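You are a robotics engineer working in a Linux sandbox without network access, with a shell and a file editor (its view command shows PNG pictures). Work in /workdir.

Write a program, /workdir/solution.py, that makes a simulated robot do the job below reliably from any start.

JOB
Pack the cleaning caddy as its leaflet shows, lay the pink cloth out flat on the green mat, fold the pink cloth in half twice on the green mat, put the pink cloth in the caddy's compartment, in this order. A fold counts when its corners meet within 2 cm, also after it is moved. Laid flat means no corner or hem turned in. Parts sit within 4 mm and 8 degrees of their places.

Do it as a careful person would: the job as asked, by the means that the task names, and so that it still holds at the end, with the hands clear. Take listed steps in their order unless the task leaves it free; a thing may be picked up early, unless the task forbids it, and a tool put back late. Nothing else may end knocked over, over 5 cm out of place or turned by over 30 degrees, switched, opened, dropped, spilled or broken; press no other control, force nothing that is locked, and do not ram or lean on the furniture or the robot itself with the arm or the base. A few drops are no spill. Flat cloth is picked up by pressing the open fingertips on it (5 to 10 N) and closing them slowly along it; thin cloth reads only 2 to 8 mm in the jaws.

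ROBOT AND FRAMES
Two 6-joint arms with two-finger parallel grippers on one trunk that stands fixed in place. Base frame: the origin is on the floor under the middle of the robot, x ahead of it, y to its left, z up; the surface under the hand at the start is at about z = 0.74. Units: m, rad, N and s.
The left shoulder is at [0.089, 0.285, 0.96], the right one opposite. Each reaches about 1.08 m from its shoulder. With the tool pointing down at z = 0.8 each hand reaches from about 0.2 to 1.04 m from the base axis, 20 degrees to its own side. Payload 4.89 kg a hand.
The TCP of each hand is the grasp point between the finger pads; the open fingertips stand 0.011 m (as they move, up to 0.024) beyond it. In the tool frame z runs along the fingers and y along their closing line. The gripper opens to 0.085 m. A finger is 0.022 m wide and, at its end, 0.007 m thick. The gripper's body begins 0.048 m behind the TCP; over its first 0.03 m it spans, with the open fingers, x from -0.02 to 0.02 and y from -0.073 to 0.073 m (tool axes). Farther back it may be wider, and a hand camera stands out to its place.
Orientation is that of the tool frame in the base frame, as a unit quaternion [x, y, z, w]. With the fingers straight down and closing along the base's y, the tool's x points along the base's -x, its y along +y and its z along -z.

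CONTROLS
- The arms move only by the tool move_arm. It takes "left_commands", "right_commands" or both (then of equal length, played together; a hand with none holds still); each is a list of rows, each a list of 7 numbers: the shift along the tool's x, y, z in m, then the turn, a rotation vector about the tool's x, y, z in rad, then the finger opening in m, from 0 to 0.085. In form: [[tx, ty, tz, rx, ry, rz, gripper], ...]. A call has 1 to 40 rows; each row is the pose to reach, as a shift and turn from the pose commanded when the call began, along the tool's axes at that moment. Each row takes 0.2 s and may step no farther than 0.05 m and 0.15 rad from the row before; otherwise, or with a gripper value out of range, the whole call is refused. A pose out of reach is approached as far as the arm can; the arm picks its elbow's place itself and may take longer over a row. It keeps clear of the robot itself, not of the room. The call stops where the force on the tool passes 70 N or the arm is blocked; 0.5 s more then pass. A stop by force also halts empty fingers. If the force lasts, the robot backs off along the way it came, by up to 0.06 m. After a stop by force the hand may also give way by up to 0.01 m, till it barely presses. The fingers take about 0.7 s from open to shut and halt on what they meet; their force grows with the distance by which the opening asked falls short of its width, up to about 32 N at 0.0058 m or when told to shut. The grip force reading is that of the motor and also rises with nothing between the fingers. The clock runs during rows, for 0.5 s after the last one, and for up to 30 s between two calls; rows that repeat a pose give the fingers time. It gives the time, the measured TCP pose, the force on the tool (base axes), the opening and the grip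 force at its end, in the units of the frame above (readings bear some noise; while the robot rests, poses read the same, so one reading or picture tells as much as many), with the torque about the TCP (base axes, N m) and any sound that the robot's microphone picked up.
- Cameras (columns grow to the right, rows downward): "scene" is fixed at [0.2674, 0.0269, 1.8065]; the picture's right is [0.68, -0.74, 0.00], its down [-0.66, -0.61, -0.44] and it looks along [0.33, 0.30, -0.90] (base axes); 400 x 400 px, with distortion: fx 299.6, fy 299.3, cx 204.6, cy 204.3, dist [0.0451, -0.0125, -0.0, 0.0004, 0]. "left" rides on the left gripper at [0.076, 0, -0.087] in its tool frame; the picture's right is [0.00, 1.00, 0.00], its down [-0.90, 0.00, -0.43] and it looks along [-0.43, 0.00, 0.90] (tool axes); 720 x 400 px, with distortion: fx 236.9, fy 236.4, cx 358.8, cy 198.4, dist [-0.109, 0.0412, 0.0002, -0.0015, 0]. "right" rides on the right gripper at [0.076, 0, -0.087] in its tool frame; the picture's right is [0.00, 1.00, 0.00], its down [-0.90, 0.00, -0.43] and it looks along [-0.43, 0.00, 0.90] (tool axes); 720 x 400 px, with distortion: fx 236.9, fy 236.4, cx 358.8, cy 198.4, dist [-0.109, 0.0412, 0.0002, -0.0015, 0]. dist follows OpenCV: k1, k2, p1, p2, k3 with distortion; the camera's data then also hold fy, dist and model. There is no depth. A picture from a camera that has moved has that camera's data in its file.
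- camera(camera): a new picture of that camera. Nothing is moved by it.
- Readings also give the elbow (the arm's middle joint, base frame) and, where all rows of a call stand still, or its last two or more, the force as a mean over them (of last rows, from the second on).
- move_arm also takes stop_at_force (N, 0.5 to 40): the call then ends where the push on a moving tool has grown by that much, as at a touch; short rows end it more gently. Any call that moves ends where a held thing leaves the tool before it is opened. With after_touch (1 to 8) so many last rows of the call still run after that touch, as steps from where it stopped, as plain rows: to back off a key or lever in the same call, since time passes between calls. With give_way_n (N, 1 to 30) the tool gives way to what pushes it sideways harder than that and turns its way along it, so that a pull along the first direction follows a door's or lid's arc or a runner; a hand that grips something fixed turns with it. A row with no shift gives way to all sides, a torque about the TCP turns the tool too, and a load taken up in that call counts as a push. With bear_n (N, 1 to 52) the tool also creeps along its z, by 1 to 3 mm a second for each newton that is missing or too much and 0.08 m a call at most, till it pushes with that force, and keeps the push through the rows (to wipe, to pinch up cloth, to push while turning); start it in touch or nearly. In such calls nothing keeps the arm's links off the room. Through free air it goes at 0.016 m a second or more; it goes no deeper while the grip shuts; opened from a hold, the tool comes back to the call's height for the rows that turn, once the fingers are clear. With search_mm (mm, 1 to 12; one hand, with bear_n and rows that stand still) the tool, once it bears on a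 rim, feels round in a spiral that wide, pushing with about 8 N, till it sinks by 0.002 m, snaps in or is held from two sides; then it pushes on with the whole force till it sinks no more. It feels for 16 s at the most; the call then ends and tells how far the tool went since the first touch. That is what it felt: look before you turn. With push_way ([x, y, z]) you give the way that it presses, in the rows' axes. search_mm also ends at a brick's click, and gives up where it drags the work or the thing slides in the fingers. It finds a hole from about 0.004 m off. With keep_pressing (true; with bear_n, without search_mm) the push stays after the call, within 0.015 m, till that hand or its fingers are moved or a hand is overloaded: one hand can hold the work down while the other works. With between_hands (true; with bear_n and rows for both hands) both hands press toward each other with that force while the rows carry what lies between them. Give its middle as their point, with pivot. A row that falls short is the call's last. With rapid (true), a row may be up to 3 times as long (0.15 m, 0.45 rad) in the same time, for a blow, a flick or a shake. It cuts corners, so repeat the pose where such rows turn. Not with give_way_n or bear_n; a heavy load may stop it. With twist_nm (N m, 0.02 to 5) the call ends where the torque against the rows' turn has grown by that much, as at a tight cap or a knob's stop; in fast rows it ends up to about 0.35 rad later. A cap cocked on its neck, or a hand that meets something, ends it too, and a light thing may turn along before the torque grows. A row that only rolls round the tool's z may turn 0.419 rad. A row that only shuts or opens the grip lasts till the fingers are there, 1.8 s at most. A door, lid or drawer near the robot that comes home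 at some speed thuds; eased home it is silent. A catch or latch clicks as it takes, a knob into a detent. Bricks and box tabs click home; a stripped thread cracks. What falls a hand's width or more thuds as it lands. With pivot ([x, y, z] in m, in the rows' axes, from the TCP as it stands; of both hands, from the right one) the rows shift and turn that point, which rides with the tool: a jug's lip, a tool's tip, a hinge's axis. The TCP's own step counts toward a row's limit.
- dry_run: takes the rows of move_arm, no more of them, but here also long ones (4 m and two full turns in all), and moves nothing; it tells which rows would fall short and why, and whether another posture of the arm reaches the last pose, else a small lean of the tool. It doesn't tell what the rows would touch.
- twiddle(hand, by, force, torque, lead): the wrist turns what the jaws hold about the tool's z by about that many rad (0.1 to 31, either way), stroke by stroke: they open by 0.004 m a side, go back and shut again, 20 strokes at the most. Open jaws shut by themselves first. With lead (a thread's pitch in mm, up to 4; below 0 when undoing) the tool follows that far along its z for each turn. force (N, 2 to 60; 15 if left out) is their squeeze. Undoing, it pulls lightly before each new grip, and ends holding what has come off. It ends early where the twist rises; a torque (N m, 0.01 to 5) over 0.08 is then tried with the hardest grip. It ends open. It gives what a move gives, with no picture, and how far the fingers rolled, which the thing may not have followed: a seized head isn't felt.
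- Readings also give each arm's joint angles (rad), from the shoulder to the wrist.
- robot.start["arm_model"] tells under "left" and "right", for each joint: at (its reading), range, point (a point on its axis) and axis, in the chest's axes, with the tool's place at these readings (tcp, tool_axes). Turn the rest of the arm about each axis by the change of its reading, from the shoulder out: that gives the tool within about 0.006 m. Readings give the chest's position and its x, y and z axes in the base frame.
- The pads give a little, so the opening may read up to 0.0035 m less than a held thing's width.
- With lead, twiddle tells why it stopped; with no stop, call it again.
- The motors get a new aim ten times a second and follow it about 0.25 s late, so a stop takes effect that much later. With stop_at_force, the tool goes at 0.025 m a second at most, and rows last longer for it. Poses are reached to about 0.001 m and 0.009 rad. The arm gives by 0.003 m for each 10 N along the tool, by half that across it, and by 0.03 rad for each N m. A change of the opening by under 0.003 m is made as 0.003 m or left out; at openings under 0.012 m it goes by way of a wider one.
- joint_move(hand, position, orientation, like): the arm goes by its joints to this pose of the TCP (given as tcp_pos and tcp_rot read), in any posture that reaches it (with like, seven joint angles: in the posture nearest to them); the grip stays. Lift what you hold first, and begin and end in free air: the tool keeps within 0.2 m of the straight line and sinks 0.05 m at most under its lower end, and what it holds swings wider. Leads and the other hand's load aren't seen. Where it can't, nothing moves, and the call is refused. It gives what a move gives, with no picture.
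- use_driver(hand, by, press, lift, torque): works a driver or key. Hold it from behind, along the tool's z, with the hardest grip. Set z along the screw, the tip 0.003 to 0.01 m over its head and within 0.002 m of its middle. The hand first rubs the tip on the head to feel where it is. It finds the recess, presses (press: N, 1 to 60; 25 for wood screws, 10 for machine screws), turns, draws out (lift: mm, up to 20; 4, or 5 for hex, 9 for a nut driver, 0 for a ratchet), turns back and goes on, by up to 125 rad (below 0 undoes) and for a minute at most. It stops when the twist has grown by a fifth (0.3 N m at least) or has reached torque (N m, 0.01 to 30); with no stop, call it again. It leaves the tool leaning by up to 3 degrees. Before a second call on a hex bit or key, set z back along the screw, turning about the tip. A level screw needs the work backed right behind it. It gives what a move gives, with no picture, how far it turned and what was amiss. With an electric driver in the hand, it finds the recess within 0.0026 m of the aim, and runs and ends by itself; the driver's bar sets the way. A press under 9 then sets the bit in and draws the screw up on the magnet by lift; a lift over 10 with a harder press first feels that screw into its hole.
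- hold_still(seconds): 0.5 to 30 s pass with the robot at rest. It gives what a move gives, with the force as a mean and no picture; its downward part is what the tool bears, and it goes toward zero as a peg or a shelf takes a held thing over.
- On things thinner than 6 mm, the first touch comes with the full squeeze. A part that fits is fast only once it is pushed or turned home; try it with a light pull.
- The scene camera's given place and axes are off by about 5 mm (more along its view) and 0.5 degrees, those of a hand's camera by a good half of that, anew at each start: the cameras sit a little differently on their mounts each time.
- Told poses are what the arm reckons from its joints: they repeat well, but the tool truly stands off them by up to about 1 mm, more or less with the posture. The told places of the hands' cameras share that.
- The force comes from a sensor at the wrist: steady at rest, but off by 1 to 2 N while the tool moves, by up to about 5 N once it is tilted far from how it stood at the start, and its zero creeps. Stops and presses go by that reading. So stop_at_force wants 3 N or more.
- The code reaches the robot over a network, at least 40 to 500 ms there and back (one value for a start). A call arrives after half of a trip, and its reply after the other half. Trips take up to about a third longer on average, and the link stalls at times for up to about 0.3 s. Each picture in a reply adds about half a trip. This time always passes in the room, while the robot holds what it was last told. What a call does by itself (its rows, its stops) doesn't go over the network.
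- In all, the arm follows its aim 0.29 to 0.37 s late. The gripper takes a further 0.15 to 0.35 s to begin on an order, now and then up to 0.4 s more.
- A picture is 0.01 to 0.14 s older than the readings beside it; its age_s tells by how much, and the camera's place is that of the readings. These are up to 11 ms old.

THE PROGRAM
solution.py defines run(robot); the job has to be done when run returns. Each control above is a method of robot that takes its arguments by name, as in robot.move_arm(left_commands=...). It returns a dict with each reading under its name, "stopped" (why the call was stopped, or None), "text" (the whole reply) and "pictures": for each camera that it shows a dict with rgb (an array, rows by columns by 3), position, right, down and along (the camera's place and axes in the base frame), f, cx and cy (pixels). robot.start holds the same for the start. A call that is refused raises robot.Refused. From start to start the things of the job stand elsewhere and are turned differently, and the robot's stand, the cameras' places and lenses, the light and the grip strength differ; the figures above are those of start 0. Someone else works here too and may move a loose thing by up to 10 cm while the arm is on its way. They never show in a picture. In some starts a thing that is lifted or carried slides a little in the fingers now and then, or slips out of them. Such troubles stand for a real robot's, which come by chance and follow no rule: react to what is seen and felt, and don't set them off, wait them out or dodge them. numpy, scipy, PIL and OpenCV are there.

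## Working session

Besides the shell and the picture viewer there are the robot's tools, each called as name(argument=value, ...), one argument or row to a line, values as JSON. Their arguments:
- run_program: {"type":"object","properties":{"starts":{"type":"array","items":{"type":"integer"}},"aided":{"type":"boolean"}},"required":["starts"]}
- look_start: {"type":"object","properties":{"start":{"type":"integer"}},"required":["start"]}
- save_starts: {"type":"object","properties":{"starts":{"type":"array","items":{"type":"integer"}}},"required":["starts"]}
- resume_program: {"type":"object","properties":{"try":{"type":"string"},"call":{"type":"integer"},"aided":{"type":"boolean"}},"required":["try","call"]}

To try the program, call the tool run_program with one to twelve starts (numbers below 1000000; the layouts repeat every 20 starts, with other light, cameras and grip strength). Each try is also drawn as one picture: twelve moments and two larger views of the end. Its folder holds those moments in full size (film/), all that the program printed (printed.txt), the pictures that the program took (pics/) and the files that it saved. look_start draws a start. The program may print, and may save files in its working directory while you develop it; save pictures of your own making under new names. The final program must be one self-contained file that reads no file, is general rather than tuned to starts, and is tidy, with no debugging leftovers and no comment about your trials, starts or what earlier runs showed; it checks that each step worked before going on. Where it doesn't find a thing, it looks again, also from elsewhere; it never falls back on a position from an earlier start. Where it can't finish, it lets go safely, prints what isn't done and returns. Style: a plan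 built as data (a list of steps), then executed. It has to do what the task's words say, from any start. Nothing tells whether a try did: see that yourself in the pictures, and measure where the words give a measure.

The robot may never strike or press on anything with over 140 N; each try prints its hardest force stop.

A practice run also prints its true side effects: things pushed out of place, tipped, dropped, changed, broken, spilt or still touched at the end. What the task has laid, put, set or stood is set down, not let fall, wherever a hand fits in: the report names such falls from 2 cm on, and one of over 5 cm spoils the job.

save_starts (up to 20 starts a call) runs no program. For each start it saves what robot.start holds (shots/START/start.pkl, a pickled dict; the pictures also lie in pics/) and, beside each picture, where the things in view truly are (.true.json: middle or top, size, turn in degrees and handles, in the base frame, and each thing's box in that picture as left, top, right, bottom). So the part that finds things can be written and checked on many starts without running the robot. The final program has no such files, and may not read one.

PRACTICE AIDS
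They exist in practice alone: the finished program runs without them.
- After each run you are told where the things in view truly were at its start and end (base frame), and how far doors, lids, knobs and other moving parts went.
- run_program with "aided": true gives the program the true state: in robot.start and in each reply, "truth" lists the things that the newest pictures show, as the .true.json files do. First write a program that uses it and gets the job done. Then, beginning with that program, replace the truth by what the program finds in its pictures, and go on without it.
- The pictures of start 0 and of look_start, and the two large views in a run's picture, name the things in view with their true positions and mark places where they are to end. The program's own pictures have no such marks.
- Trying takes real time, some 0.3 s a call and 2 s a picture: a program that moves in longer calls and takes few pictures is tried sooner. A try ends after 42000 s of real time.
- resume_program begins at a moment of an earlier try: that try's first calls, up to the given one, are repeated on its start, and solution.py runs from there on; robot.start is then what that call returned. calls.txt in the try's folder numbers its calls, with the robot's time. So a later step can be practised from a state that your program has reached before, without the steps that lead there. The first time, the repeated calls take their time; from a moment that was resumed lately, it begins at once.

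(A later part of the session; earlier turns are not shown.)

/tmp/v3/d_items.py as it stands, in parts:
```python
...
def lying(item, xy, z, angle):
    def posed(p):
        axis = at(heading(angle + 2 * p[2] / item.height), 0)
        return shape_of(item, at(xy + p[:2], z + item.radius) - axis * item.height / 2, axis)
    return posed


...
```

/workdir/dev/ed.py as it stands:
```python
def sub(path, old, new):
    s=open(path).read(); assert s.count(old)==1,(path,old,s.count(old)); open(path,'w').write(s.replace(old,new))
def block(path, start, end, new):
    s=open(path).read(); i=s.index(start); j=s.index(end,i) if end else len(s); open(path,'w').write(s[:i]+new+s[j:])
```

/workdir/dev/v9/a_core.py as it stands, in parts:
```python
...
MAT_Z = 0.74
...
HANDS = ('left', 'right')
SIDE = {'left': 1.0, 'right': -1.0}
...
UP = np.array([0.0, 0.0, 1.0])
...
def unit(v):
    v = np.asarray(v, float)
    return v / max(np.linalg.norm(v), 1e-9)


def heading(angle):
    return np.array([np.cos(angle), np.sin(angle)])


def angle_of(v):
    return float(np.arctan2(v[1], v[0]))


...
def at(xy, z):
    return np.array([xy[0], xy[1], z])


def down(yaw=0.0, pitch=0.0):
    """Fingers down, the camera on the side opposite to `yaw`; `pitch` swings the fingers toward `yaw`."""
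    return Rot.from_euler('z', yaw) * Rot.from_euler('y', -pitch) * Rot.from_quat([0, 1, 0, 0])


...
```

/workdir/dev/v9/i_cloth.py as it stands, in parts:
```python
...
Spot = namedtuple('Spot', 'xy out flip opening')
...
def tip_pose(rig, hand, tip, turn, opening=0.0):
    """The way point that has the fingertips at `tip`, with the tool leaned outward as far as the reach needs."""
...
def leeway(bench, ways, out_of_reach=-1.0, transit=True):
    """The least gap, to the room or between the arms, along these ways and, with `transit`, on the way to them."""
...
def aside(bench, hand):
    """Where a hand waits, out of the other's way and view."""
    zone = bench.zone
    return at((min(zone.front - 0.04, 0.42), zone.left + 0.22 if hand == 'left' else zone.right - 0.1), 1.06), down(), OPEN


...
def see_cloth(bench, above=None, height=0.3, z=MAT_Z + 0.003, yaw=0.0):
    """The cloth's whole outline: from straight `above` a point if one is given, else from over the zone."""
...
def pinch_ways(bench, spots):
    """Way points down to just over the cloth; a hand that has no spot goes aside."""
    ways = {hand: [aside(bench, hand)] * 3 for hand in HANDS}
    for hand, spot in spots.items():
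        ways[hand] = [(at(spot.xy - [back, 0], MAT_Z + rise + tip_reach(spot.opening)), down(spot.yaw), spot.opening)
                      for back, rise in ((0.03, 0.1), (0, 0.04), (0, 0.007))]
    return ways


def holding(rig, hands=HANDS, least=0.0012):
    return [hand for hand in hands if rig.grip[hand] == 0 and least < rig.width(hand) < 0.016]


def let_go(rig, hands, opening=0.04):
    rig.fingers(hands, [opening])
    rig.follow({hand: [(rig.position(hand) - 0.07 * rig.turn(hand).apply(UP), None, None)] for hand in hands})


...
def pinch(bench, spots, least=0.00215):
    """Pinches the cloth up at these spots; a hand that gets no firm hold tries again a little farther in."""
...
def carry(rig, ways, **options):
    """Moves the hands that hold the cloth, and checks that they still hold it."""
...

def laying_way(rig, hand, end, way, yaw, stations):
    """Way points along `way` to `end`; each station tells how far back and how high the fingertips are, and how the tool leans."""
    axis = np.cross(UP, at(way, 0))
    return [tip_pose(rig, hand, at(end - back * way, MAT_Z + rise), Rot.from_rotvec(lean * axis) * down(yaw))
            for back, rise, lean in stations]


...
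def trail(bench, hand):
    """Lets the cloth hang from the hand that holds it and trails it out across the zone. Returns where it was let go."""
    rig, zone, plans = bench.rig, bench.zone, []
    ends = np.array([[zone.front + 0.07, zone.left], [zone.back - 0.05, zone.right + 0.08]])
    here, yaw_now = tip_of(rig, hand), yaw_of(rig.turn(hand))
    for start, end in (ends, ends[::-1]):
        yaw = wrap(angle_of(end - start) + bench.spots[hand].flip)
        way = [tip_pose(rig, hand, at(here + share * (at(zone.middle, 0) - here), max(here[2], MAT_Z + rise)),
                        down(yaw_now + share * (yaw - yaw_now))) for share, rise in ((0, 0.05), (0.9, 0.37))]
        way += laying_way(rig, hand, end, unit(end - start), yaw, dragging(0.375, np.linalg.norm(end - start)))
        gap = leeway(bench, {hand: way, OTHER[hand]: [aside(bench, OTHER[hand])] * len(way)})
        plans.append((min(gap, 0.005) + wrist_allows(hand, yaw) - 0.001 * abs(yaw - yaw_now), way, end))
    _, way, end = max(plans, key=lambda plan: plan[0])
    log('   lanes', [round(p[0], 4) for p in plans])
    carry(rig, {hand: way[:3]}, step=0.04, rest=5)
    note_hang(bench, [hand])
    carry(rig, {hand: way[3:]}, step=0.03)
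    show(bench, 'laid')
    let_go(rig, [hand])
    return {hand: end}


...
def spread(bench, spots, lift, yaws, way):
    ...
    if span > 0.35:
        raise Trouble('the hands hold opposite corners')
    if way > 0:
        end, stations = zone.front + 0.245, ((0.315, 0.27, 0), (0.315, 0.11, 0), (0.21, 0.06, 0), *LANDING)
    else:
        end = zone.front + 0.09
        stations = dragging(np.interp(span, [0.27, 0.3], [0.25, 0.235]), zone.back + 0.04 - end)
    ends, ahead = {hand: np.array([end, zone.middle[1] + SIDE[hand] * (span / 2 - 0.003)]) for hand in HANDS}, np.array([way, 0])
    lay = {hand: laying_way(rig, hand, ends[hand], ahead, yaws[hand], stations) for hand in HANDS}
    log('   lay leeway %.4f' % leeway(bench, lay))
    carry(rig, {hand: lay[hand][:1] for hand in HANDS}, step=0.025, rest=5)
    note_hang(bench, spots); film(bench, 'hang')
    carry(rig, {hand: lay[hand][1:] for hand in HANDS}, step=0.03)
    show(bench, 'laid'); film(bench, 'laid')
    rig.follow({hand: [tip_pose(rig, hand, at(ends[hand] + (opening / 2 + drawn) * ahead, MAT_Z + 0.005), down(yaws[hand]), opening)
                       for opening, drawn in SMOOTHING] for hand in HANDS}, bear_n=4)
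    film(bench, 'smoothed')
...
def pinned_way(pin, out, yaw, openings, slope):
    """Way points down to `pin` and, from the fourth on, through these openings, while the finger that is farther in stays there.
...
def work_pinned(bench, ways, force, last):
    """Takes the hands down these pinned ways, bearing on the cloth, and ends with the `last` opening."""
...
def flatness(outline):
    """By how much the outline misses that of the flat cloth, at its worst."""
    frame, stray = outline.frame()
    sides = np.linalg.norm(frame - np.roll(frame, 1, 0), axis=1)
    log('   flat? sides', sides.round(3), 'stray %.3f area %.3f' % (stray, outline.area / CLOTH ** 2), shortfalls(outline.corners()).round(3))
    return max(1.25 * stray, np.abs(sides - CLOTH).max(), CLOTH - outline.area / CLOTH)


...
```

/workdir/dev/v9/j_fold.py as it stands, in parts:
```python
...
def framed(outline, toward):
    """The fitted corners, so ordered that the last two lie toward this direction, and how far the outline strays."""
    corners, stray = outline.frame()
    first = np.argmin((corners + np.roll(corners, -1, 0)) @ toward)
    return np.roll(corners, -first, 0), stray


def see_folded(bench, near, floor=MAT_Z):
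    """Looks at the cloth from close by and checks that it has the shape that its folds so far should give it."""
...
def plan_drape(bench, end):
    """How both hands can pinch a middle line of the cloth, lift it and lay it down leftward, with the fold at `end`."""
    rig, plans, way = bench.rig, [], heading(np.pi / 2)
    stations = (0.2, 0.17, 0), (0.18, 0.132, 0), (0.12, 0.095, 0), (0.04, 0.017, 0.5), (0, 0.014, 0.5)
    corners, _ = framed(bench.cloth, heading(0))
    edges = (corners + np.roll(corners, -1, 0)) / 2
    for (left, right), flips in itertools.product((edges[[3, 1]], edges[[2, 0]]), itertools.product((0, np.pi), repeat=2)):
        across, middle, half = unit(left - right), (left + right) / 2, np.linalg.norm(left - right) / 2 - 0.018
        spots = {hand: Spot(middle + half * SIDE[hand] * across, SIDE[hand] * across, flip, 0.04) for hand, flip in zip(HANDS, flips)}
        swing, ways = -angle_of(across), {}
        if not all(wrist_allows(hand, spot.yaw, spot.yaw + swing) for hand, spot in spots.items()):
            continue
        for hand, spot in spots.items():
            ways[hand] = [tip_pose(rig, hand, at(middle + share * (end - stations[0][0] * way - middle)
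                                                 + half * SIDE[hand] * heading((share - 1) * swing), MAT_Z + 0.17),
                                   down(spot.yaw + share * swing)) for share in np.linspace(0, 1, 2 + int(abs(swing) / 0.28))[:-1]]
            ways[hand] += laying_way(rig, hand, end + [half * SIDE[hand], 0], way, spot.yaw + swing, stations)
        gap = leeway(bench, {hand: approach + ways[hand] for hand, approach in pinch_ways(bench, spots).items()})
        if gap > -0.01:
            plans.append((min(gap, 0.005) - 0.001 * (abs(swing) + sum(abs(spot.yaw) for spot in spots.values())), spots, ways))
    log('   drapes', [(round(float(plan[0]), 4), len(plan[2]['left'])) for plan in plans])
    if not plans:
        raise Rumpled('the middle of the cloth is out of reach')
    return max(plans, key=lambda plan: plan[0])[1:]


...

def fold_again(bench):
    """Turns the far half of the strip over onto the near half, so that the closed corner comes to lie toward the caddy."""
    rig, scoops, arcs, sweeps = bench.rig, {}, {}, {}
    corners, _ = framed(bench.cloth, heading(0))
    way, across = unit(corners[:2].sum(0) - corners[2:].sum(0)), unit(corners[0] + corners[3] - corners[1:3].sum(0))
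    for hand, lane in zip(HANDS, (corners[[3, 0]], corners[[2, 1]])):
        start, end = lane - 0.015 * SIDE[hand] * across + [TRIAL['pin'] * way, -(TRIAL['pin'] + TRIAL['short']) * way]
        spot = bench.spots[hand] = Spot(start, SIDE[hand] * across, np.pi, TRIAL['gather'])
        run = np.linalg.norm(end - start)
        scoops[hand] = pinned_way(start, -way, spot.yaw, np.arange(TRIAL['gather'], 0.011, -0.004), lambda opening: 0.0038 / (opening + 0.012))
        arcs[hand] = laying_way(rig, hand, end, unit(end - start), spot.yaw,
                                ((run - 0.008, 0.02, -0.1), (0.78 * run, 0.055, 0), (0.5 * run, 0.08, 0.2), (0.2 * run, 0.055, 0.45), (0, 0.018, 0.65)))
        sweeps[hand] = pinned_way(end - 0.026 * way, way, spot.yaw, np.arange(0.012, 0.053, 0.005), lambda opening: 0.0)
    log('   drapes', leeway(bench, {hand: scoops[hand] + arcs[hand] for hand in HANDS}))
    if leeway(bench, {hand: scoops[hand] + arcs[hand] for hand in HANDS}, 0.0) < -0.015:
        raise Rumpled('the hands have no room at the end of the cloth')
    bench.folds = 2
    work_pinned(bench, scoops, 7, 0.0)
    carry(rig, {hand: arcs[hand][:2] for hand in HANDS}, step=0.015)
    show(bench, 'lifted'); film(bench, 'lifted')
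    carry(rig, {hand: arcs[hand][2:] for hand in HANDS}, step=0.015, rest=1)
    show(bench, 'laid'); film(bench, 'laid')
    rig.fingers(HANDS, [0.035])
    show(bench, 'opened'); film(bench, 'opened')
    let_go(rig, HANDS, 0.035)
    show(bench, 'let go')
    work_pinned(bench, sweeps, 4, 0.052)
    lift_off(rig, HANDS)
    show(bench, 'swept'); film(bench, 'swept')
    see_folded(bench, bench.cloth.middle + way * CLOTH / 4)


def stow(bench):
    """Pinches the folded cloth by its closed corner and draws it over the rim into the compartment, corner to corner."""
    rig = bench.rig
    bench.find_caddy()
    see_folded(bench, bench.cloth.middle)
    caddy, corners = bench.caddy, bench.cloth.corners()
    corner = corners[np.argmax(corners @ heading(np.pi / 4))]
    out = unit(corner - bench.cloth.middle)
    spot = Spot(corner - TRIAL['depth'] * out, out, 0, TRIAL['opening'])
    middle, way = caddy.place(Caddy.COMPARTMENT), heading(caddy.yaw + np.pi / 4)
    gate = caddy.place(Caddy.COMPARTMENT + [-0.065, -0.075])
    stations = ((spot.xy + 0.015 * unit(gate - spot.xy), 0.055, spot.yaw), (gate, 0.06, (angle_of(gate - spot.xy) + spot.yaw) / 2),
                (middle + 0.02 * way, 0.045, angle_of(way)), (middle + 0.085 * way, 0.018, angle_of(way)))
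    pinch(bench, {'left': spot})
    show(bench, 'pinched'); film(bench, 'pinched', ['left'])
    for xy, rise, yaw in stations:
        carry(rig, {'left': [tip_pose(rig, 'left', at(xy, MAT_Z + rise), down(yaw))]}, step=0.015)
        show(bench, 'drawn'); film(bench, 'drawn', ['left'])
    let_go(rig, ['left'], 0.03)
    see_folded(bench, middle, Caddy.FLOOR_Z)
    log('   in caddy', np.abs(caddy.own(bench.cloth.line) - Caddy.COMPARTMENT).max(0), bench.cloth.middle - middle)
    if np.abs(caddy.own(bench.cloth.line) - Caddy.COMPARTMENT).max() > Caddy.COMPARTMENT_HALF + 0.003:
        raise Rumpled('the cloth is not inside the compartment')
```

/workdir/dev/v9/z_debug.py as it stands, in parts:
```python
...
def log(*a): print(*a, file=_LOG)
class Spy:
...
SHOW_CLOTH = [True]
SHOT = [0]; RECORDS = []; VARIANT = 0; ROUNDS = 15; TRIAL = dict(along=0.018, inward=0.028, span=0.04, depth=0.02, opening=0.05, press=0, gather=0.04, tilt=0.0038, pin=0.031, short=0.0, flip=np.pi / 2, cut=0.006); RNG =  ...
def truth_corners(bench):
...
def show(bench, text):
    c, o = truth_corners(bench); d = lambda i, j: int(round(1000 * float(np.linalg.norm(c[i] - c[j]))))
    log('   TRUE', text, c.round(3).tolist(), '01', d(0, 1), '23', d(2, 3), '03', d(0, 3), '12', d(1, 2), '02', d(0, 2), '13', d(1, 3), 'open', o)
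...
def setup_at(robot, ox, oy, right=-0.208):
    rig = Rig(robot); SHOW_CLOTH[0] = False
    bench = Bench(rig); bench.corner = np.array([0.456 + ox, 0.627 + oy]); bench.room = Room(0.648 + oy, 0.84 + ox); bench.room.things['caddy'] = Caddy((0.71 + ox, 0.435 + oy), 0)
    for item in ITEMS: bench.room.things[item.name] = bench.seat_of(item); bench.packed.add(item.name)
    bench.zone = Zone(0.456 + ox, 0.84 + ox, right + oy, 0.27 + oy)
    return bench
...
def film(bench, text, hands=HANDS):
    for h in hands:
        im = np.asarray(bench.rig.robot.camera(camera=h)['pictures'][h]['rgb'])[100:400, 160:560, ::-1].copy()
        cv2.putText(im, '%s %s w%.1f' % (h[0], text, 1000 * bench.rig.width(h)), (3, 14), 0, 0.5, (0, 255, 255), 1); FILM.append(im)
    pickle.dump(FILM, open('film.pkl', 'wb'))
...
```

```bash
cd /workdir/dev; cat t15.py; python3 - <<'E'
from ed import *
sub('i_cloth.py','''def laying_way(rig, hand, end, way, yaw, stations):''','''def laying_way(rig, hand, end, way, turn, stations):''')
sub('i_cloth.py','''Rot.from_rotvec(lean * axis) * down(yaw))
            for back''','''Rot.from_rotvec(lean * axis) * turn)
            for back''')
sub('i_cloth.py','unit(end - start), yaw, dragging','unit(end - start), down(yaw), dragging')
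sub('i_cloth.py','ahead, yaws[hand], stations)','ahead, down(yaws[hand]), stations)')
sub('j_fold.py','way, spot.yaw + swing, stations)','way, down(spot.yaw + swing), stations)')
sub('i_cloth.py','''    """Way points down to just over the cloth; a hand that has no spot goes aside."""
    ways = {hand: [aside(bench, hand)] * 3 for hand in HANDS}
''','''    """Way points down to just over the cloth; a hand that has no spot and holds nothing goes aside."""
    ways = {hand: [aside(bench, hand)] * 3 for hand in HANDS if not holding(bench.rig, [hand])}
''')
block('j_fold.py','def fold_again','def stow','''def fold_again(bench):
    """Lifts the strip by its middle and draws the hanging halves up over the bench's front edge, which combs them together.

    The open side is scooped up from its edge, because a pinch from above would leave the lower ply lying.
    """
    rig, way = bench.rig, heading(0)
    corners, _ = framed(bench.cloth, way)
    closed, opened = (corners[0] + corners[3]) / 2, (corners[1] + corners[2]) / 2
    across = unit(closed - opened)
    yaw = angle_of(across) - np.pi / 2
    spots = {'left': Spot(closed - 0.018 * across, across, np.pi, 0.04),
             'right': Spot(opened + TRIAL['pin'] * across - TRIAL['shift'] * heading(yaw), heading(yaw), 0, TRIAL['gather'])}
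    scoop = pinned_way(spots['right'].xy, -across, yaw, np.arange(TRIAL['gather'], 0.011, -0.004), lambda opening: 0.0038 / (opening + 0.012))
    leaned = Rot.from_euler('x', 0.35) * down()
    half, middle = ((spots['left'].xy - spots['right'].xy) @ across - 0.002) / 2, (spots['left'].xy + spots['right'].xy) / 2
    end = np.array([bench.zone.front + 0.15, middle[1]])
    stations = (0.2, 0.17, 0), (0.2, 0.07, 0.7), (0.1, 0.035, 0.7), (0, 0.016, 0.7)
    ways = {}
    for hand, turn in zip(HANDS, (down(-np.pi / 2), leaned)):
        ways[hand] = [tip_pose(rig, hand, at(middle + [0, SIDE[hand] * half], MAT_Z + 0.17), turn)]
        ways[hand] += laying_way(rig, hand, end + [0, SIDE[hand] * half], way, turn, stations)
    bench.folds, bench.spots = 2, spots
    work_pinned(bench, {'right': scoop}, 7, 0.0)
    carry(rig, {'right': [tip_pose(rig, 'right', at(spots['right'].xy + 0.002 * across, MAT_Z + 0.008), Rot.from_euler('z', yaw) * leaned)]})
    log('   drapes', leeway(bench, pinch_ways(bench, {'left': spots['left']})), [np.degrees(np.arccos(-w[-1][1].apply(UP)[2])).round() for w in ways.values()])
    pinch(bench, {'left': spots['left']})
    bench.spots = spots
    show(bench, 'pinched'); film(bench, 'pinched')
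    log('   drapes', leeway(bench, ways))
    carry(rig, {hand: ways[hand][:1] for hand in HANDS}, step=0.025)
    show(bench, 'lifted'); film(bench, 'lifted')
    carry(rig, {hand: ways[hand][1:3] for hand in HANDS}, step=0.03, rest=2)
    show(bench, 'hang')
    carry(rig, {hand: ways[hand][3:] for hand in HANDS}, step=0.025, rest=1)
    show(bench, 'laid'); film(bench, 'laid')
    let_go(rig, HANDS, 0.025)
    see_folded(bench, end - 0.06 * way)


''')
sub('z_debug.py','short=0.0,','shift=0.01,')
E
cat > r12.py <<'E'
def run(robot):
    robot = Spy(robot); bench = setup_at(robot, 0, 0); rig = bench.rig
    log('BEGIN', time.strftime('%H:%M:%S'), TRIAL)
    bench.cloth = see_cloth(bench); flatness(bench.cloth)
    for step in (fold_once, fold_again):
        try: log('==', step.__name__); step(bench)
        except Trouble as e: log('TROUBLE', e); print('TROUBLE', step.__name__, e); break
    show(bench, 'END'); log('FINISH', time.strftime('%H:%M:%S'))
E
python3 t27.py
```

```text
import sys,os; sys.path.insert(0,'/workdir/dev'); os.chdir('/tmp')
from off import *
use('a_core','b_room','c_sight','d_items','f_bench','g_pack','h_outline','i_cloth','j_fold','z_debug')
log=lambda *a: print(*a) if any(k in str(a[0]) for k in ('CHOICE','lanes','leeway','no way')) else None
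class Fake:
    def __init__(s,tcp):
        s.start={'arm_model':MODEL,'chest position':[0,0,0.96],'chest axes':np.eye(3),'left_tcp_pos':tcp,'left_tcp_rot':[0,1,0,0],'right_tcp_pos':[0.4369,-0.279,1.06],'right_tcp_rot':[0,1,0,0],'left_grip_width':0.085,'right_grip_width':0.085}; s.n=0; s.truth={}
    def move_arm(s,**kw):
        r=dict(s.start); r['stopped']=None
        for h in HANDS:
            if h+'_commands' in kw:
                rows=np.array(kw[h+'_commands']); assert len(rows)<=40
                if kw.get('stop_at_force')==4: rows=rows[:8]; r['stopped']='force'
                d=np.diff(np.r_[np.zeros((1,3)),rows[:,:3]],axis=0); assert np.linalg.norm(d,axis=1).max()<=(0.15 if kw.get('rapid') else 0.05)
                Rr=Rot.from_quat(r[h+'_tcp_rot']); r[h+'_tcp_pos']=np.array(r[h+'_tcp_pos'])+Rr.apply(rows[-1,:3]); r[h+'_tcp_rot']=(Rr*Rot.from_rotvec(rows[-1,3:6])).as_quat(); r[h+'_grip_width']=max(rows[-1,6],0.0035)
        s.start=r; return r
def setup(r):
    rig=Rig(Fake(r['tcp'])); bench=Bench(rig); z=r['zone']; bench.corner=np.array([z['front'],z['left']+0.357]); bench.room=Room(bench.corner[1]+0.021,z['front']+float(os.environ.get('BACK',0.39))); bench.room.things['caddy']=Caddy((z['front']+0.253,z['left']+0.165),0)
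    for item in ITEMS: bench.room.things[item.name]=bench.seat_of(item)
    bench.zone=Zone(z['front'],bench.room.boards_x,z['right'],z['left']); rig.robot.truth={'pink cloth':r['truth']}
    bench.view=View(r['pic'],r['tcp'],Rot.from_quat(r['quat']),r['width']); return bench
if __name__=='__main__':
  for a in sys.argv[1:]:
    d,ks=a.split(':'); R=pickle.load(open(glob.glob('/workdir/runs/*'+d+'/cloth.pkl')[-1],'rb'))
    for k in ks.split(','):
        r=R[int(k)]; bench=setup(r); o=spot_cloth(bench.view); record(bench,o)
        t=time.time(); routine,plan,held=next_move(bench,o,[],False,False); print(d,k,'front %.2f'%bench.zone.front,routine.__name__,{h:round(float(b),2) for h,b in held.items()},round(time.time()-t,1),'s')
        try: routine(bench,*plan)
        except Trouble as e: print(e)
(0, 0) |fold_once drapes [(-0.0, 11), (0.0047, 6)] part [0.035] |fold_again part [0.019] drapes -0.0010103841456497419 [np.float64(40.0), np.float64(44.0)] drapes -0.0023183969197645427 carry -0.001 carry -0.002 carry -0.001 part [0.068] |stow part [0.171] part [0.026]
(-0.05, -0.05) |fold_once drapes [(-0.0, 11), (0.0047, 6)] part [0.035] |fold_again part [0.014] drapes -0.0010103841456497419 [np.float64(40.0), np.float64(44.0)] drapes -0.0023183969197645427 carry -0.001 carry -0.002 carry -0.001 part [0.068] |stow part [0.171] part [0.019]
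(0, 0.05) |fold_once drapes [(-0.0, 11), (0.0047, 6)] part [0.035] |fold_again part [0.019] drapes -0.0010103841456497419 [np.float64(40.0), np.float64(44.0)] drapes -0.0023183969197645427 carry -0.001 carry -0.002 carry -0.001 part [0.068] |stow part [0.171] part [0.036]
(0.1, 0.1) |fold_once drapes [(-0.0, 11), (0.0047, 6)] part [0.035] |fold_again part [0.019] drapes -0.0010103841456497419 [np.float64(40.0), np.float64(44.0)] drapes -0.0023183969197645288 carry -0.001 carry -0.002 carry -0.001 part [0.0, -0.001, -0.002, -0.003, -0.004] |stow part [0.171] part [0.038]
(0.1, 0.05) |fold_once drapes [(-0.0003, 11), (0.0044, 6)] part [0.035] |fold_again part [0.019] drapes -0.0010103841456497419 [np.float64(37.0), np.float64(44.0)] drapes -0.0023183969197645288 carry -0.001 carry -0.002 carry -0.001 part [0.0, -0.001, -0.002, -0.003, -0.004] |stow part [0.171] part [0.031]
(0.05, 0.05) |fold_once drapes [(-0.0, 11), (0.0047, 6)] part [0.035] |fold_again part [0.019] drapes -0.0010103841456497419 [np.float64(40.0), np.float64(44.0)] drapes -0.0023183969197645427 carry -0.001 carry -0.002 carry -0.001 part [0.068] |stow part [0.171] part [0.033]
(-0.05, 0.1) |fold_once drapes [(-0.0, 11), (0.0047, 6)] part [0.035] |fold_again part [0.019] drapes -0.0010103841456497419 [np.float64(40.0), np.float64(44.0)] drapes -0.0023183969197645427 carry -0.001 carry -0.002 carry -0.001 part [0.068] |stow part [0.163] part [0.038]
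(-0.1, -0.05) |fold_once drapes [(-0.0, 11), (0.0047, 6)] part [0.036] |fold_again part [0.019] drapes -0.0010103841456497419 [np.float64(40.0), np.float64(44.0)] drapes -0.0023183969197645427 carry -0.001 carry -0.002 carry -0.001 part [0.068] |stow part [0.171] part [0.02]
(0, -0.05) |fold_once drapes [(-0.0, 11), (0.0047, 6)] part [0.035] |fold_again part [0.003] carry 0.003 drapes -0.0010103841456497419 [np.float64(40.0), np.float64(44.0)] drapes -0.0023183969197645427 carry -0.001 carry -0.002 carry -0.001 part [0.068] |stow part [0.171] part [0.018]
(-0.1, 0.1) |fold_once drapes [(-0.0, 11), (0.0047, 6)] part [0.035] |fold_again part [0.019] drapes -0.0010103841456497419 [np.float64(40.0), np.float64(44.0)] drapes -0.0023183969197645427 carry -0.001 carry -0.002 carry -0.001 part [0.068] |stow part [0.166] part [0.038]
(-0.05, 0) |fold_once drapes [(-0.0, 11), (0.0047, 6)] part [0.035] |fold_again part [0.019] drapes -0.0010103841456497419 [np.float64(40.0), np.float64(44.0)] drapes -0.0023183969197645427 carry -0.001 carry -0.002 carry -0.001 part [0.068] |stow part [0.171] part [0.029]
(-0.1, 0.05) |fold_once drapes [(-0.0, 11), (0.0047, 6)] part [0.036] |fold_again part [0.019] drapes -0.0010103841456497419 [np.float64(40.0), np.float64(44.0)] drapes -0.0023183969197645427 carry -0.001 carry -0.002 carry -0.001 part [0.068] |stow part [0.171] part [0.038]
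```

```bash
cd /workdir/dev; sed -i "s/Rot.from_euler('x', 0.35) \* down()/Rot.from_euler('x', 0.4) * down()/" j_fold.py; ./mk.sh h_outline.py i_cloth.py j_fold.py k_plan.py z_debug.py r12.py
```

```text
(no output)
```

resume_program(
  try="032_start301",
  call=171,
  aided=true,
)

```text
start 301: the program ran to its end; ended at 477 s after 30 calls; force stops 0; side effects: none; picture: runs/041_start301/film.png
truly, at the start (base frame, m): alcohol bottle middle [0.556, 0.574, 0.789], turned -53.0 degrees; contact cleaner can middle [0.526, 0.287, 0.792], turned 127.0 degrees; swab tube middle [0.489, 0.531, 0.785], turned -112.0 degrees; flux pen middle [0.533, 0.389, 0.799], turned -90.0 degrees; grease pot middle [0.519, 0.069, 0.765], turned -143.0 degrees; solder tube middle [0.729, 0.187, 0.783], turned 54.0 degrees; pink cloth middle [0.771, -0.018, 0.759], its own corners [[0.732, -0.047, 0.741], [0.704, 0.018, 0.761], [0.694, -0.006, 0.764], [0.894, -0.104, 0.754]], 24% lying open; green mat top [0.798, -0.012, 0.74], turned 90.0 degrees; caddy's compartment top [0.71, 0.373, 0.745], turned 90.0 degrees; direction contact pad middle [0.523, -0.25, 0.75], turned -90.0 degrees; cleaning caddy middle [0.71, 0.435, 0.755], turned -90.0 degrees; direction key middle [0.713, -0.265, 0.747], turned -90.0 degrees; menu key middle [0.773, -0.215, 0.747], turned -90.0 degrees; front shell middle [0.613, -0.315, 0.752], turned -90.0 degrees; button contact pad middle [0.523, -0.325, 0.75], turned -90.0 degrees; menu key middle [0.773, -0.265, 0.747], turned -90.0 degrees
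truly, at the end (base frame, m): alcohol bottle middle [0.775, 0.566, 0.794], turned -53.0 degrees; contact cleaner can middle [0.775, 0.507, 0.797], turned 127.0 degrees; swab tube middle [0.709, 0.565, 0.79], turned -112.0 degrees; flux pen middle [0.71, 0.507, 0.804], turned -90.0 degrees; grease pot middle [0.643, 0.565, 0.77], turned -143.0 degrees; solder tube middle [0.644, 0.507, 0.788], turned 54.0 degrees; pink cloth middle [0.544, 0.025, 0.747], its own corners [[0.479, -0.057, 0.742], [0.442, -0.005, 0.746], [0.438, 0.0, 0.745], [0.525, -0.074, 0.741]], 30% lying open; green mat top [0.798, -0.012, 0.74], turned 90.0 degrees; caddy's compartment top [0.71, 0.373, 0.745], turned 90.0 degrees; button contact pad middle [0.523, -0.325, 0.75], turned -90.0 degrees; direction contact pad middle [0.523, -0.25, 0.75], turned -90.0 degrees; menu contact pad middle [0.523, -0.395, 0.75], turned -90.0 degrees; menu key middle [0.773, -0.215, 0.747], turned -90.0 degrees; direction key middle [0.713, -0.265, 0.747], turned -90.0 degrees; front shell middle [0.613, -0.315, 0.752], turned -90.0 degrees; menu key middle [0.773, -0.265, 0.747], turned -90.0 degrees
TROUBLE fold_again the fold is not neat
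```

resume_program(
  try="032_start301",
  call=171,
  aided=true,
)

```text
start 301: the program ran to its end; ended at 473 s after 30 calls; force stops 0; side effects: none; picture: runs/042_start301/film.png
truly, at the start (base frame, m): alcohol bottle middle [0.556, 0.574, 0.789], turned -53.0 degrees; contact cleaner can middle [0.526, 0.287, 0.792], turned 127.0 degrees; swab tube middle [0.489, 0.531, 0.785], turned -112.0 degrees; flux pen middle [0.533, 0.389, 0.799], turned -90.0 degrees; grease pot middle [0.519, 0.069, 0.765], turned -143.0 degrees; solder tube middle [0.729, 0.187, 0.783], turned 54.0 degrees; pink cloth middle [0.771, -0.018, 0.759], its own corners [[0.732, -0.047, 0.741], [0.704, 0.018, 0.761], [0.694, -0.006, 0.764], [0.894, -0.104, 0.754]], 24% lying open; green mat top [0.798, -0.012, 0.74], turned 90.0 degrees; caddy's compartment top [0.71, 0.373, 0.745], turned 90.0 degrees; direction contact pad middle [0.523, -0.25, 0.75], turned -90.0 degrees; cleaning caddy middle [0.71, 0.435, 0.755], turned -90.0 degrees; direction key middle [0.713, -0.265, 0.747], turned -90.0 degrees; menu key middle [0.773, -0.215, 0.747], turned -90.0 degrees; front shell middle [0.613, -0.315, 0.752], turned -90.0 degrees; button contact pad middle [0.523, -0.325, 0.75], turned -90.0 degrees; menu key middle [0.773, -0.265, 0.747], turned -90.0 degrees
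truly, at the end (base frame, m): alcohol bottle middle [0.775, 0.566, 0.794], turned -53.0 degrees; contact cleaner can middle [0.775, 0.507, 0.797], turned 127.0 degrees; swab tube middle [0.709, 0.565, 0.79], turned -112.0 degrees; flux pen middle [0.71, 0.507, 0.804], turned -90.0 degrees; grease pot middle [0.643, 0.565, 0.77], turned -143.0 degrees; solder tube middle [0.644, 0.507, 0.788], turned 54.0 degrees; pink cloth middle [0.546, 0.04, 0.746], its own corners [[0.495, -0.049, 0.741], [0.457, 0.013, 0.742], [0.455, 0.011, 0.744], [0.496, -0.043, 0.743]], 27% lying open; green mat top [0.798, -0.012, 0.74], turned 90.0 degrees; caddy's compartment top [0.71, 0.373, 0.745], turned 90.0 degrees; button contact pad middle [0.523, -0.325, 0.75], turned -90.0 degrees; direction contact pad middle [0.523, -0.25, 0.75], turned -90.0 degrees; menu contact pad middle [0.523, -0.395, 0.75], turned -90.0 degrees; menu key middle [0.773, -0.215, 0.747], turned -90.0 degrees; direction key middle [0.713, -0.265, 0.747], turned -90.0 degrees; front shell middle [0.613, -0.315, 0.752], turned -90.0 degrees; menu key middle [0.773, -0.265, 0.747], turned -90.0 degrees
TROUBLE fold_again the fold is not neat
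```

```bash
cd /workdir/runs; for d in 041_start301 042_start301; do grep -E "BEGIN|FINISH" $d/log.txt | cut -c1-30; awk '/^== fold_again/{p=1} p' $d/log.txt | grep -v " pic " | cut -c1-220; done; cd ..; python3 dev/films.py runs/041_start301 4 1.0 2>&1 | tail -1; cat dev/films.py
```

```text
BEGIN 03:29:57 {'along': 0.018
FINISH 03:38:13
== fold_again
   part [0.019]
#11 t=441.4 l[0.417, 0.49, 1.0576] F[0.0, 0.5, 0.0] w0.0852 r[0.6069, -0.0474, 0.7706] F[-0.4, -0.4, 0.2] w0.0404  (11s)
#13 t=447.6 r[0.6067, -0.0339, 0.7684] F[0.3, 1.1, 7.0] M[0.11, -0.12, -0.04] w0.0023 bear_n=7  (40s)
   TRUE worked [[0.756, -0.058, 0.743], [0.758, -0.052, 0.741], [0.477, -0.064, 0.741], [0.495, -0.066, 0.741]] 01 7 23 18 03 261 12 281 02 279 13 263 open 0.47
#15 t=449.2 r[0.606, -0.0324, 0.7675] F[1.1, -0.4, 0.7] w0.0020  (10s)
   drapes 0.006953551049548715 [np.float64(40.0), np.float64(45.0)]
#16 t=453.1 l[0.6164, 0.0775, 0.7702] F[0.3, 0.2, 0.2] w0.0400  (27s)
#17 t=456.9 l[0.6169, 0.0772, 0.7658] F[-0.5, -0.2, 8.2] M[-0.07, 0.1, 0.01] w0.0032 bear_n=7  (35s)
   PINCH left try 0 open 0.040 w 0.0032 corner 3 178mm
   TRUE pinched [[0.755, -0.045, 0.743], [0.757, -0.039, 0.741], [0.472, -0.043, 0.741], [0.489, -0.048, 0.741]] 01 7 23 18 03 266 12 285 02 283 13 268 open 0.45
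   drapes 0.004951048851566331
#20 t=460.0 l[0.6118, 0.0754, 0.9305] F[-0.2, 0.1, -0.1] w0.0032 r[0.6107, -0.0319, 0.932] F[0.7, -0.4, -0.7] w0.0020  (24s)
   TRUE lifted [[0.673, -0.039, 0.775], [0.647, 0.003, 0.741], [0.622, 0.003, 0.741], [0.596, -0.065, 0.842]] 01 60 23 125 03 105 12 25 02 74 13 132 open 0.15
#23 t=464.9 l[0.4216, 0.0757, 0.8282] F[-1.7, 3.1, 0.3] w0.0032 r[0.4209, -0.0336, 0.8267] F[0.3, -1.0, -1.5] w0.0020  (41s)
   TRUE hang [[0.45, -0.027, 0.659], [0.431, 0.029, 0.634], [0.428, 0.031, 0.632], [0.421, -0.061, 0.752]] 01 64 23 151 03 103 12 4 02 68 13 149 open 0.13
#24 t=468.0 l[0.6224, 0.0762, 0.7746] F[-3.2, 2.4, 0.0] w0.0032 r[0.6201, -0.0328, 0.7728] F[-0.6, -0.9, -1.4] w0.0020  (31s)
   TRUE laid [[0.48, -0.057, 0.742], [0.442, -0.005, 0.746], [0.438, 0.0, 0.745], [0.528, -0.074, 0.741]] 01 65 23 117 03 51 12 6 02 71 13 110 open 0.28
#27 t=470.3 l[0.6222, 0.076, 0.7747] F[-3.0, 2.5, 0.2] w0.0252 r[0.6201, -0.0327, 0.7729] F[-0.6, -0.9, -1.5] w0.0248  (15s)
#28 t=471.6 l[0.6671, 0.0761, 0.8287] F[-2.7, 3.0, 0.6] w0.0252 r[0.6617, -0.0605, 0.8216] F[-0.2, -0.9, -1.4] w0.0248  (12s)
   part [0.073]
#29 t=476.3 l[0.6077, 0.0259, 0.9227] F[-0.7, 1.1, -0.2] w0.0852 r[0.416, -0.3073, 1.0611] F[-0.5, 0.4, -0.2] w0.0852  (13s)
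   TRUE seen 3 [[0.479, -0.057, 0.742], [0.442, -0.005, 0.746], [0.438, 0.0, 0.745], [0.525, -0.074, 0.741]] 01 64 23 114 03 49 12 6 02 70 13 108 open 0.3
   folded? sides [0.1661 0.2002 0.1539 0.1469] stray 0.0454
TROUBLE the fold is not neat
   TRUE END [[0.479, -0.057, 0.742], [0.442, -0.005, 0.746], [0.438, 0.0, 0.745], [0.525, -0.074, 0.741]] 01 64 23 114 03 49 12 6 02 70 13 108 open 0.3
FINISH 03:38:13
BEGIN 03:39:00 {'along': 0.018
FINISH 03:46:31
== fold_again
   part [0.019]
#11 t=437.0 l[0.4137, 0.4901, 1.058] F[-0.5, -0.1, -0.1] w0.0852 r[0.6122, -0.041, 0.7704] F[-0.4, 0.4, -0.2] w0.0396  (8s)
#13 t=443.1 r[0.6114, -0.0281, 0.7662] F[-0.9, -1.1, 7.3] M[0.05, -0.02, 0.0] w0.0016 bear_n=7  (37s)
   TRUE worked [[0.768, -0.039, 0.746], [0.765, -0.042, 0.741], [0.476, -0.044, 0.741], [0.482, -0.045, 0.742]] 01 7 23 6 03 286 12 289 02 292 13 283 open 0.51
#15 t=444.6 r[0.6102, -0.0254, 0.7679] F[0.4, -0.3, -0.4] w0.0016  (11s)
   drapes 0.004758554305064319 [np.float64(40.0), np.float64(45.0)]
#16 t=448.5 l[0.6166, 0.0819, 0.7686] F[0.6, -0.2, 0.6] w0.0396  (22s)
#17 t=452.6 l[0.6173, 0.0821, 0.7663] F[0.8, 0.6, 7.0] M[-0.05, -0.07, 0.01] w0.0040 bear_n=7  (37s)
   PINCH left try 0 open 0.040 w 0.0040 corner 3 172mm
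   TRUE pinched [[0.765, -0.018, 0.746], [0.762, -0.021, 0.741], [0.473, -0.02, 0.741], [0.478, -0.02, 0.743]] 01 7 23 5 03 287 12 289 02 292 13 284 open 0.47
   drapes 0.0038222589448247205
#20 t=455.7 l[0.6132, 0.0807, 0.931] F[0.3, 0.0, -0.1] w0.0040 r[0.613, -0.0275, 0.9323] F[0.3, -0.3, -0.4] w0.0016  (23s)
   TRUE lifted [[0.659, -0.037, 0.783], [0.601, 0.002, 0.755], [0.591, 0.0, 0.753], [0.61, -0.04, 0.805]] 01 75 23 68 03 54 12 10 02 83 13 66 open 0.12
#23 t=460.7 l[0.4223, 0.0809, 0.8281] F[-3.3, 2.8, -0.2] w0.0040 r[0.4217, -0.0271, 0.827] F[0.4, -1.0, -1.1] w0.0016  (37s)
   TRUE hang [[0.448, -0.018, 0.667], [0.394, 0.019, 0.651], [0.387, 0.015, 0.649], [0.408, -0.04, 0.716]] 01 67 23 89 03 67 12 8 02 72 13 89 open 0.11
#24 t=463.8 l[0.6207, 0.08, 0.7747] F[-3.0, 3.3, -0.8] w0.0040 r[0.619, -0.0269, 0.7728] F[-0.5, -0.6, -1.3] w0.0016  (22s)
   TRUE laid [[0.496, -0.049, 0.741], [0.457, 0.012, 0.742], [0.454, 0.01, 0.743], [0.497, -0.044, 0.743]] 01 72 23 69 03 5 12 4 02 72 13 69 open 0.26
#27 t=466.2 l[0.6207, 0.0799, 0.7748] F[-3.0, 3.0, -0.2] w0.0248 r[0.6198, -0.0276, 0.7727] F[-0.1, -0.8, -0.8] w0.0248  (11s)
#28 t=467.4 l[0.6661, 0.08, 0.8284] F[-3.0, 3.4, -0.5] w0.0248 r[0.6617, -0.0544, 0.8224] F[0.1, -1.0, -1.3] w0.0248  (6s)
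   part [0.075]
#29 t=472.1 l[0.6082, 0.0315, 0.9231] F[-0.6, 0.7, 0.2] w0.0852 r[0.4163, -0.309, 1.0598] F[-0.7, 0.6, -0.1] w0.0848  (7s)
   TRUE seen 3 [[0.495, -0.049, 0.741], [0.457, 0.013, 0.742], [0.455, 0.011, 0.744], [0.496, -0.043, 0.743]] 01 73 23 68 03 6 12 3 02 72 13 68 open 0.27
   folded? sides [0.1579 0.1421 0.1484 0.1689] stray 0.0228
TROUBLE the fold is not neat
   TRUE END [[0.495, -0.049, 0.741], [0.457, 0.013, 0.742], [0.455, 0.011, 0.744], [0.496, -0.043, 0.743]] 01 73 23 68 03 6 12 3 02 72 13 68 open 0.27
FINISH 03:46:31
import sys,pickle,cv2,numpy as np
F=pickle.load(open(sys.argv[1]+'/film.pkl','rb')); cols=int(sys.argv[2]); z=float(sys.argv[3]) if len(sys.argv)>3 else 1
if len(sys.argv)>4: F=[F[int(i)] for i in sys.argv[4].split(',')]
elif cols%2==0 and len(F)%(2*cols)==0: F=[f for i in range(0,len(F),2*cols) for f in F[i:i+2*cols:2]+F[i+1:i+2*cols:2]]
F=[cv2.resize(f,None,fx=z,fy=z,interpolation=cv2.INTER_CUBIC) for f in F]
while len(F)%cols: F.append(F[0]*0)
cv2.imwrite('/workdir/my/a.png',np.vstack([np.hstack(F[i:i+cols]) for i in range(0,len(F),cols)]))
```

```bash
cd /workdir; python3 dev/films.py runs/041_start301 4 1.0 0,1,3,5,2,4,6,7; cp my/a.png my/b.png; python3 dev/films.py runs/042_start301 4 1.0 0,1,3,5,2,4,6,7; python3 -c "
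import cv2,numpy as np
cv2.imwrite('my/a.png',np.vstack([cv2.imread('my/b.png'),cv2.imread('my/a.png')]))"
```

```text
(no output)
```

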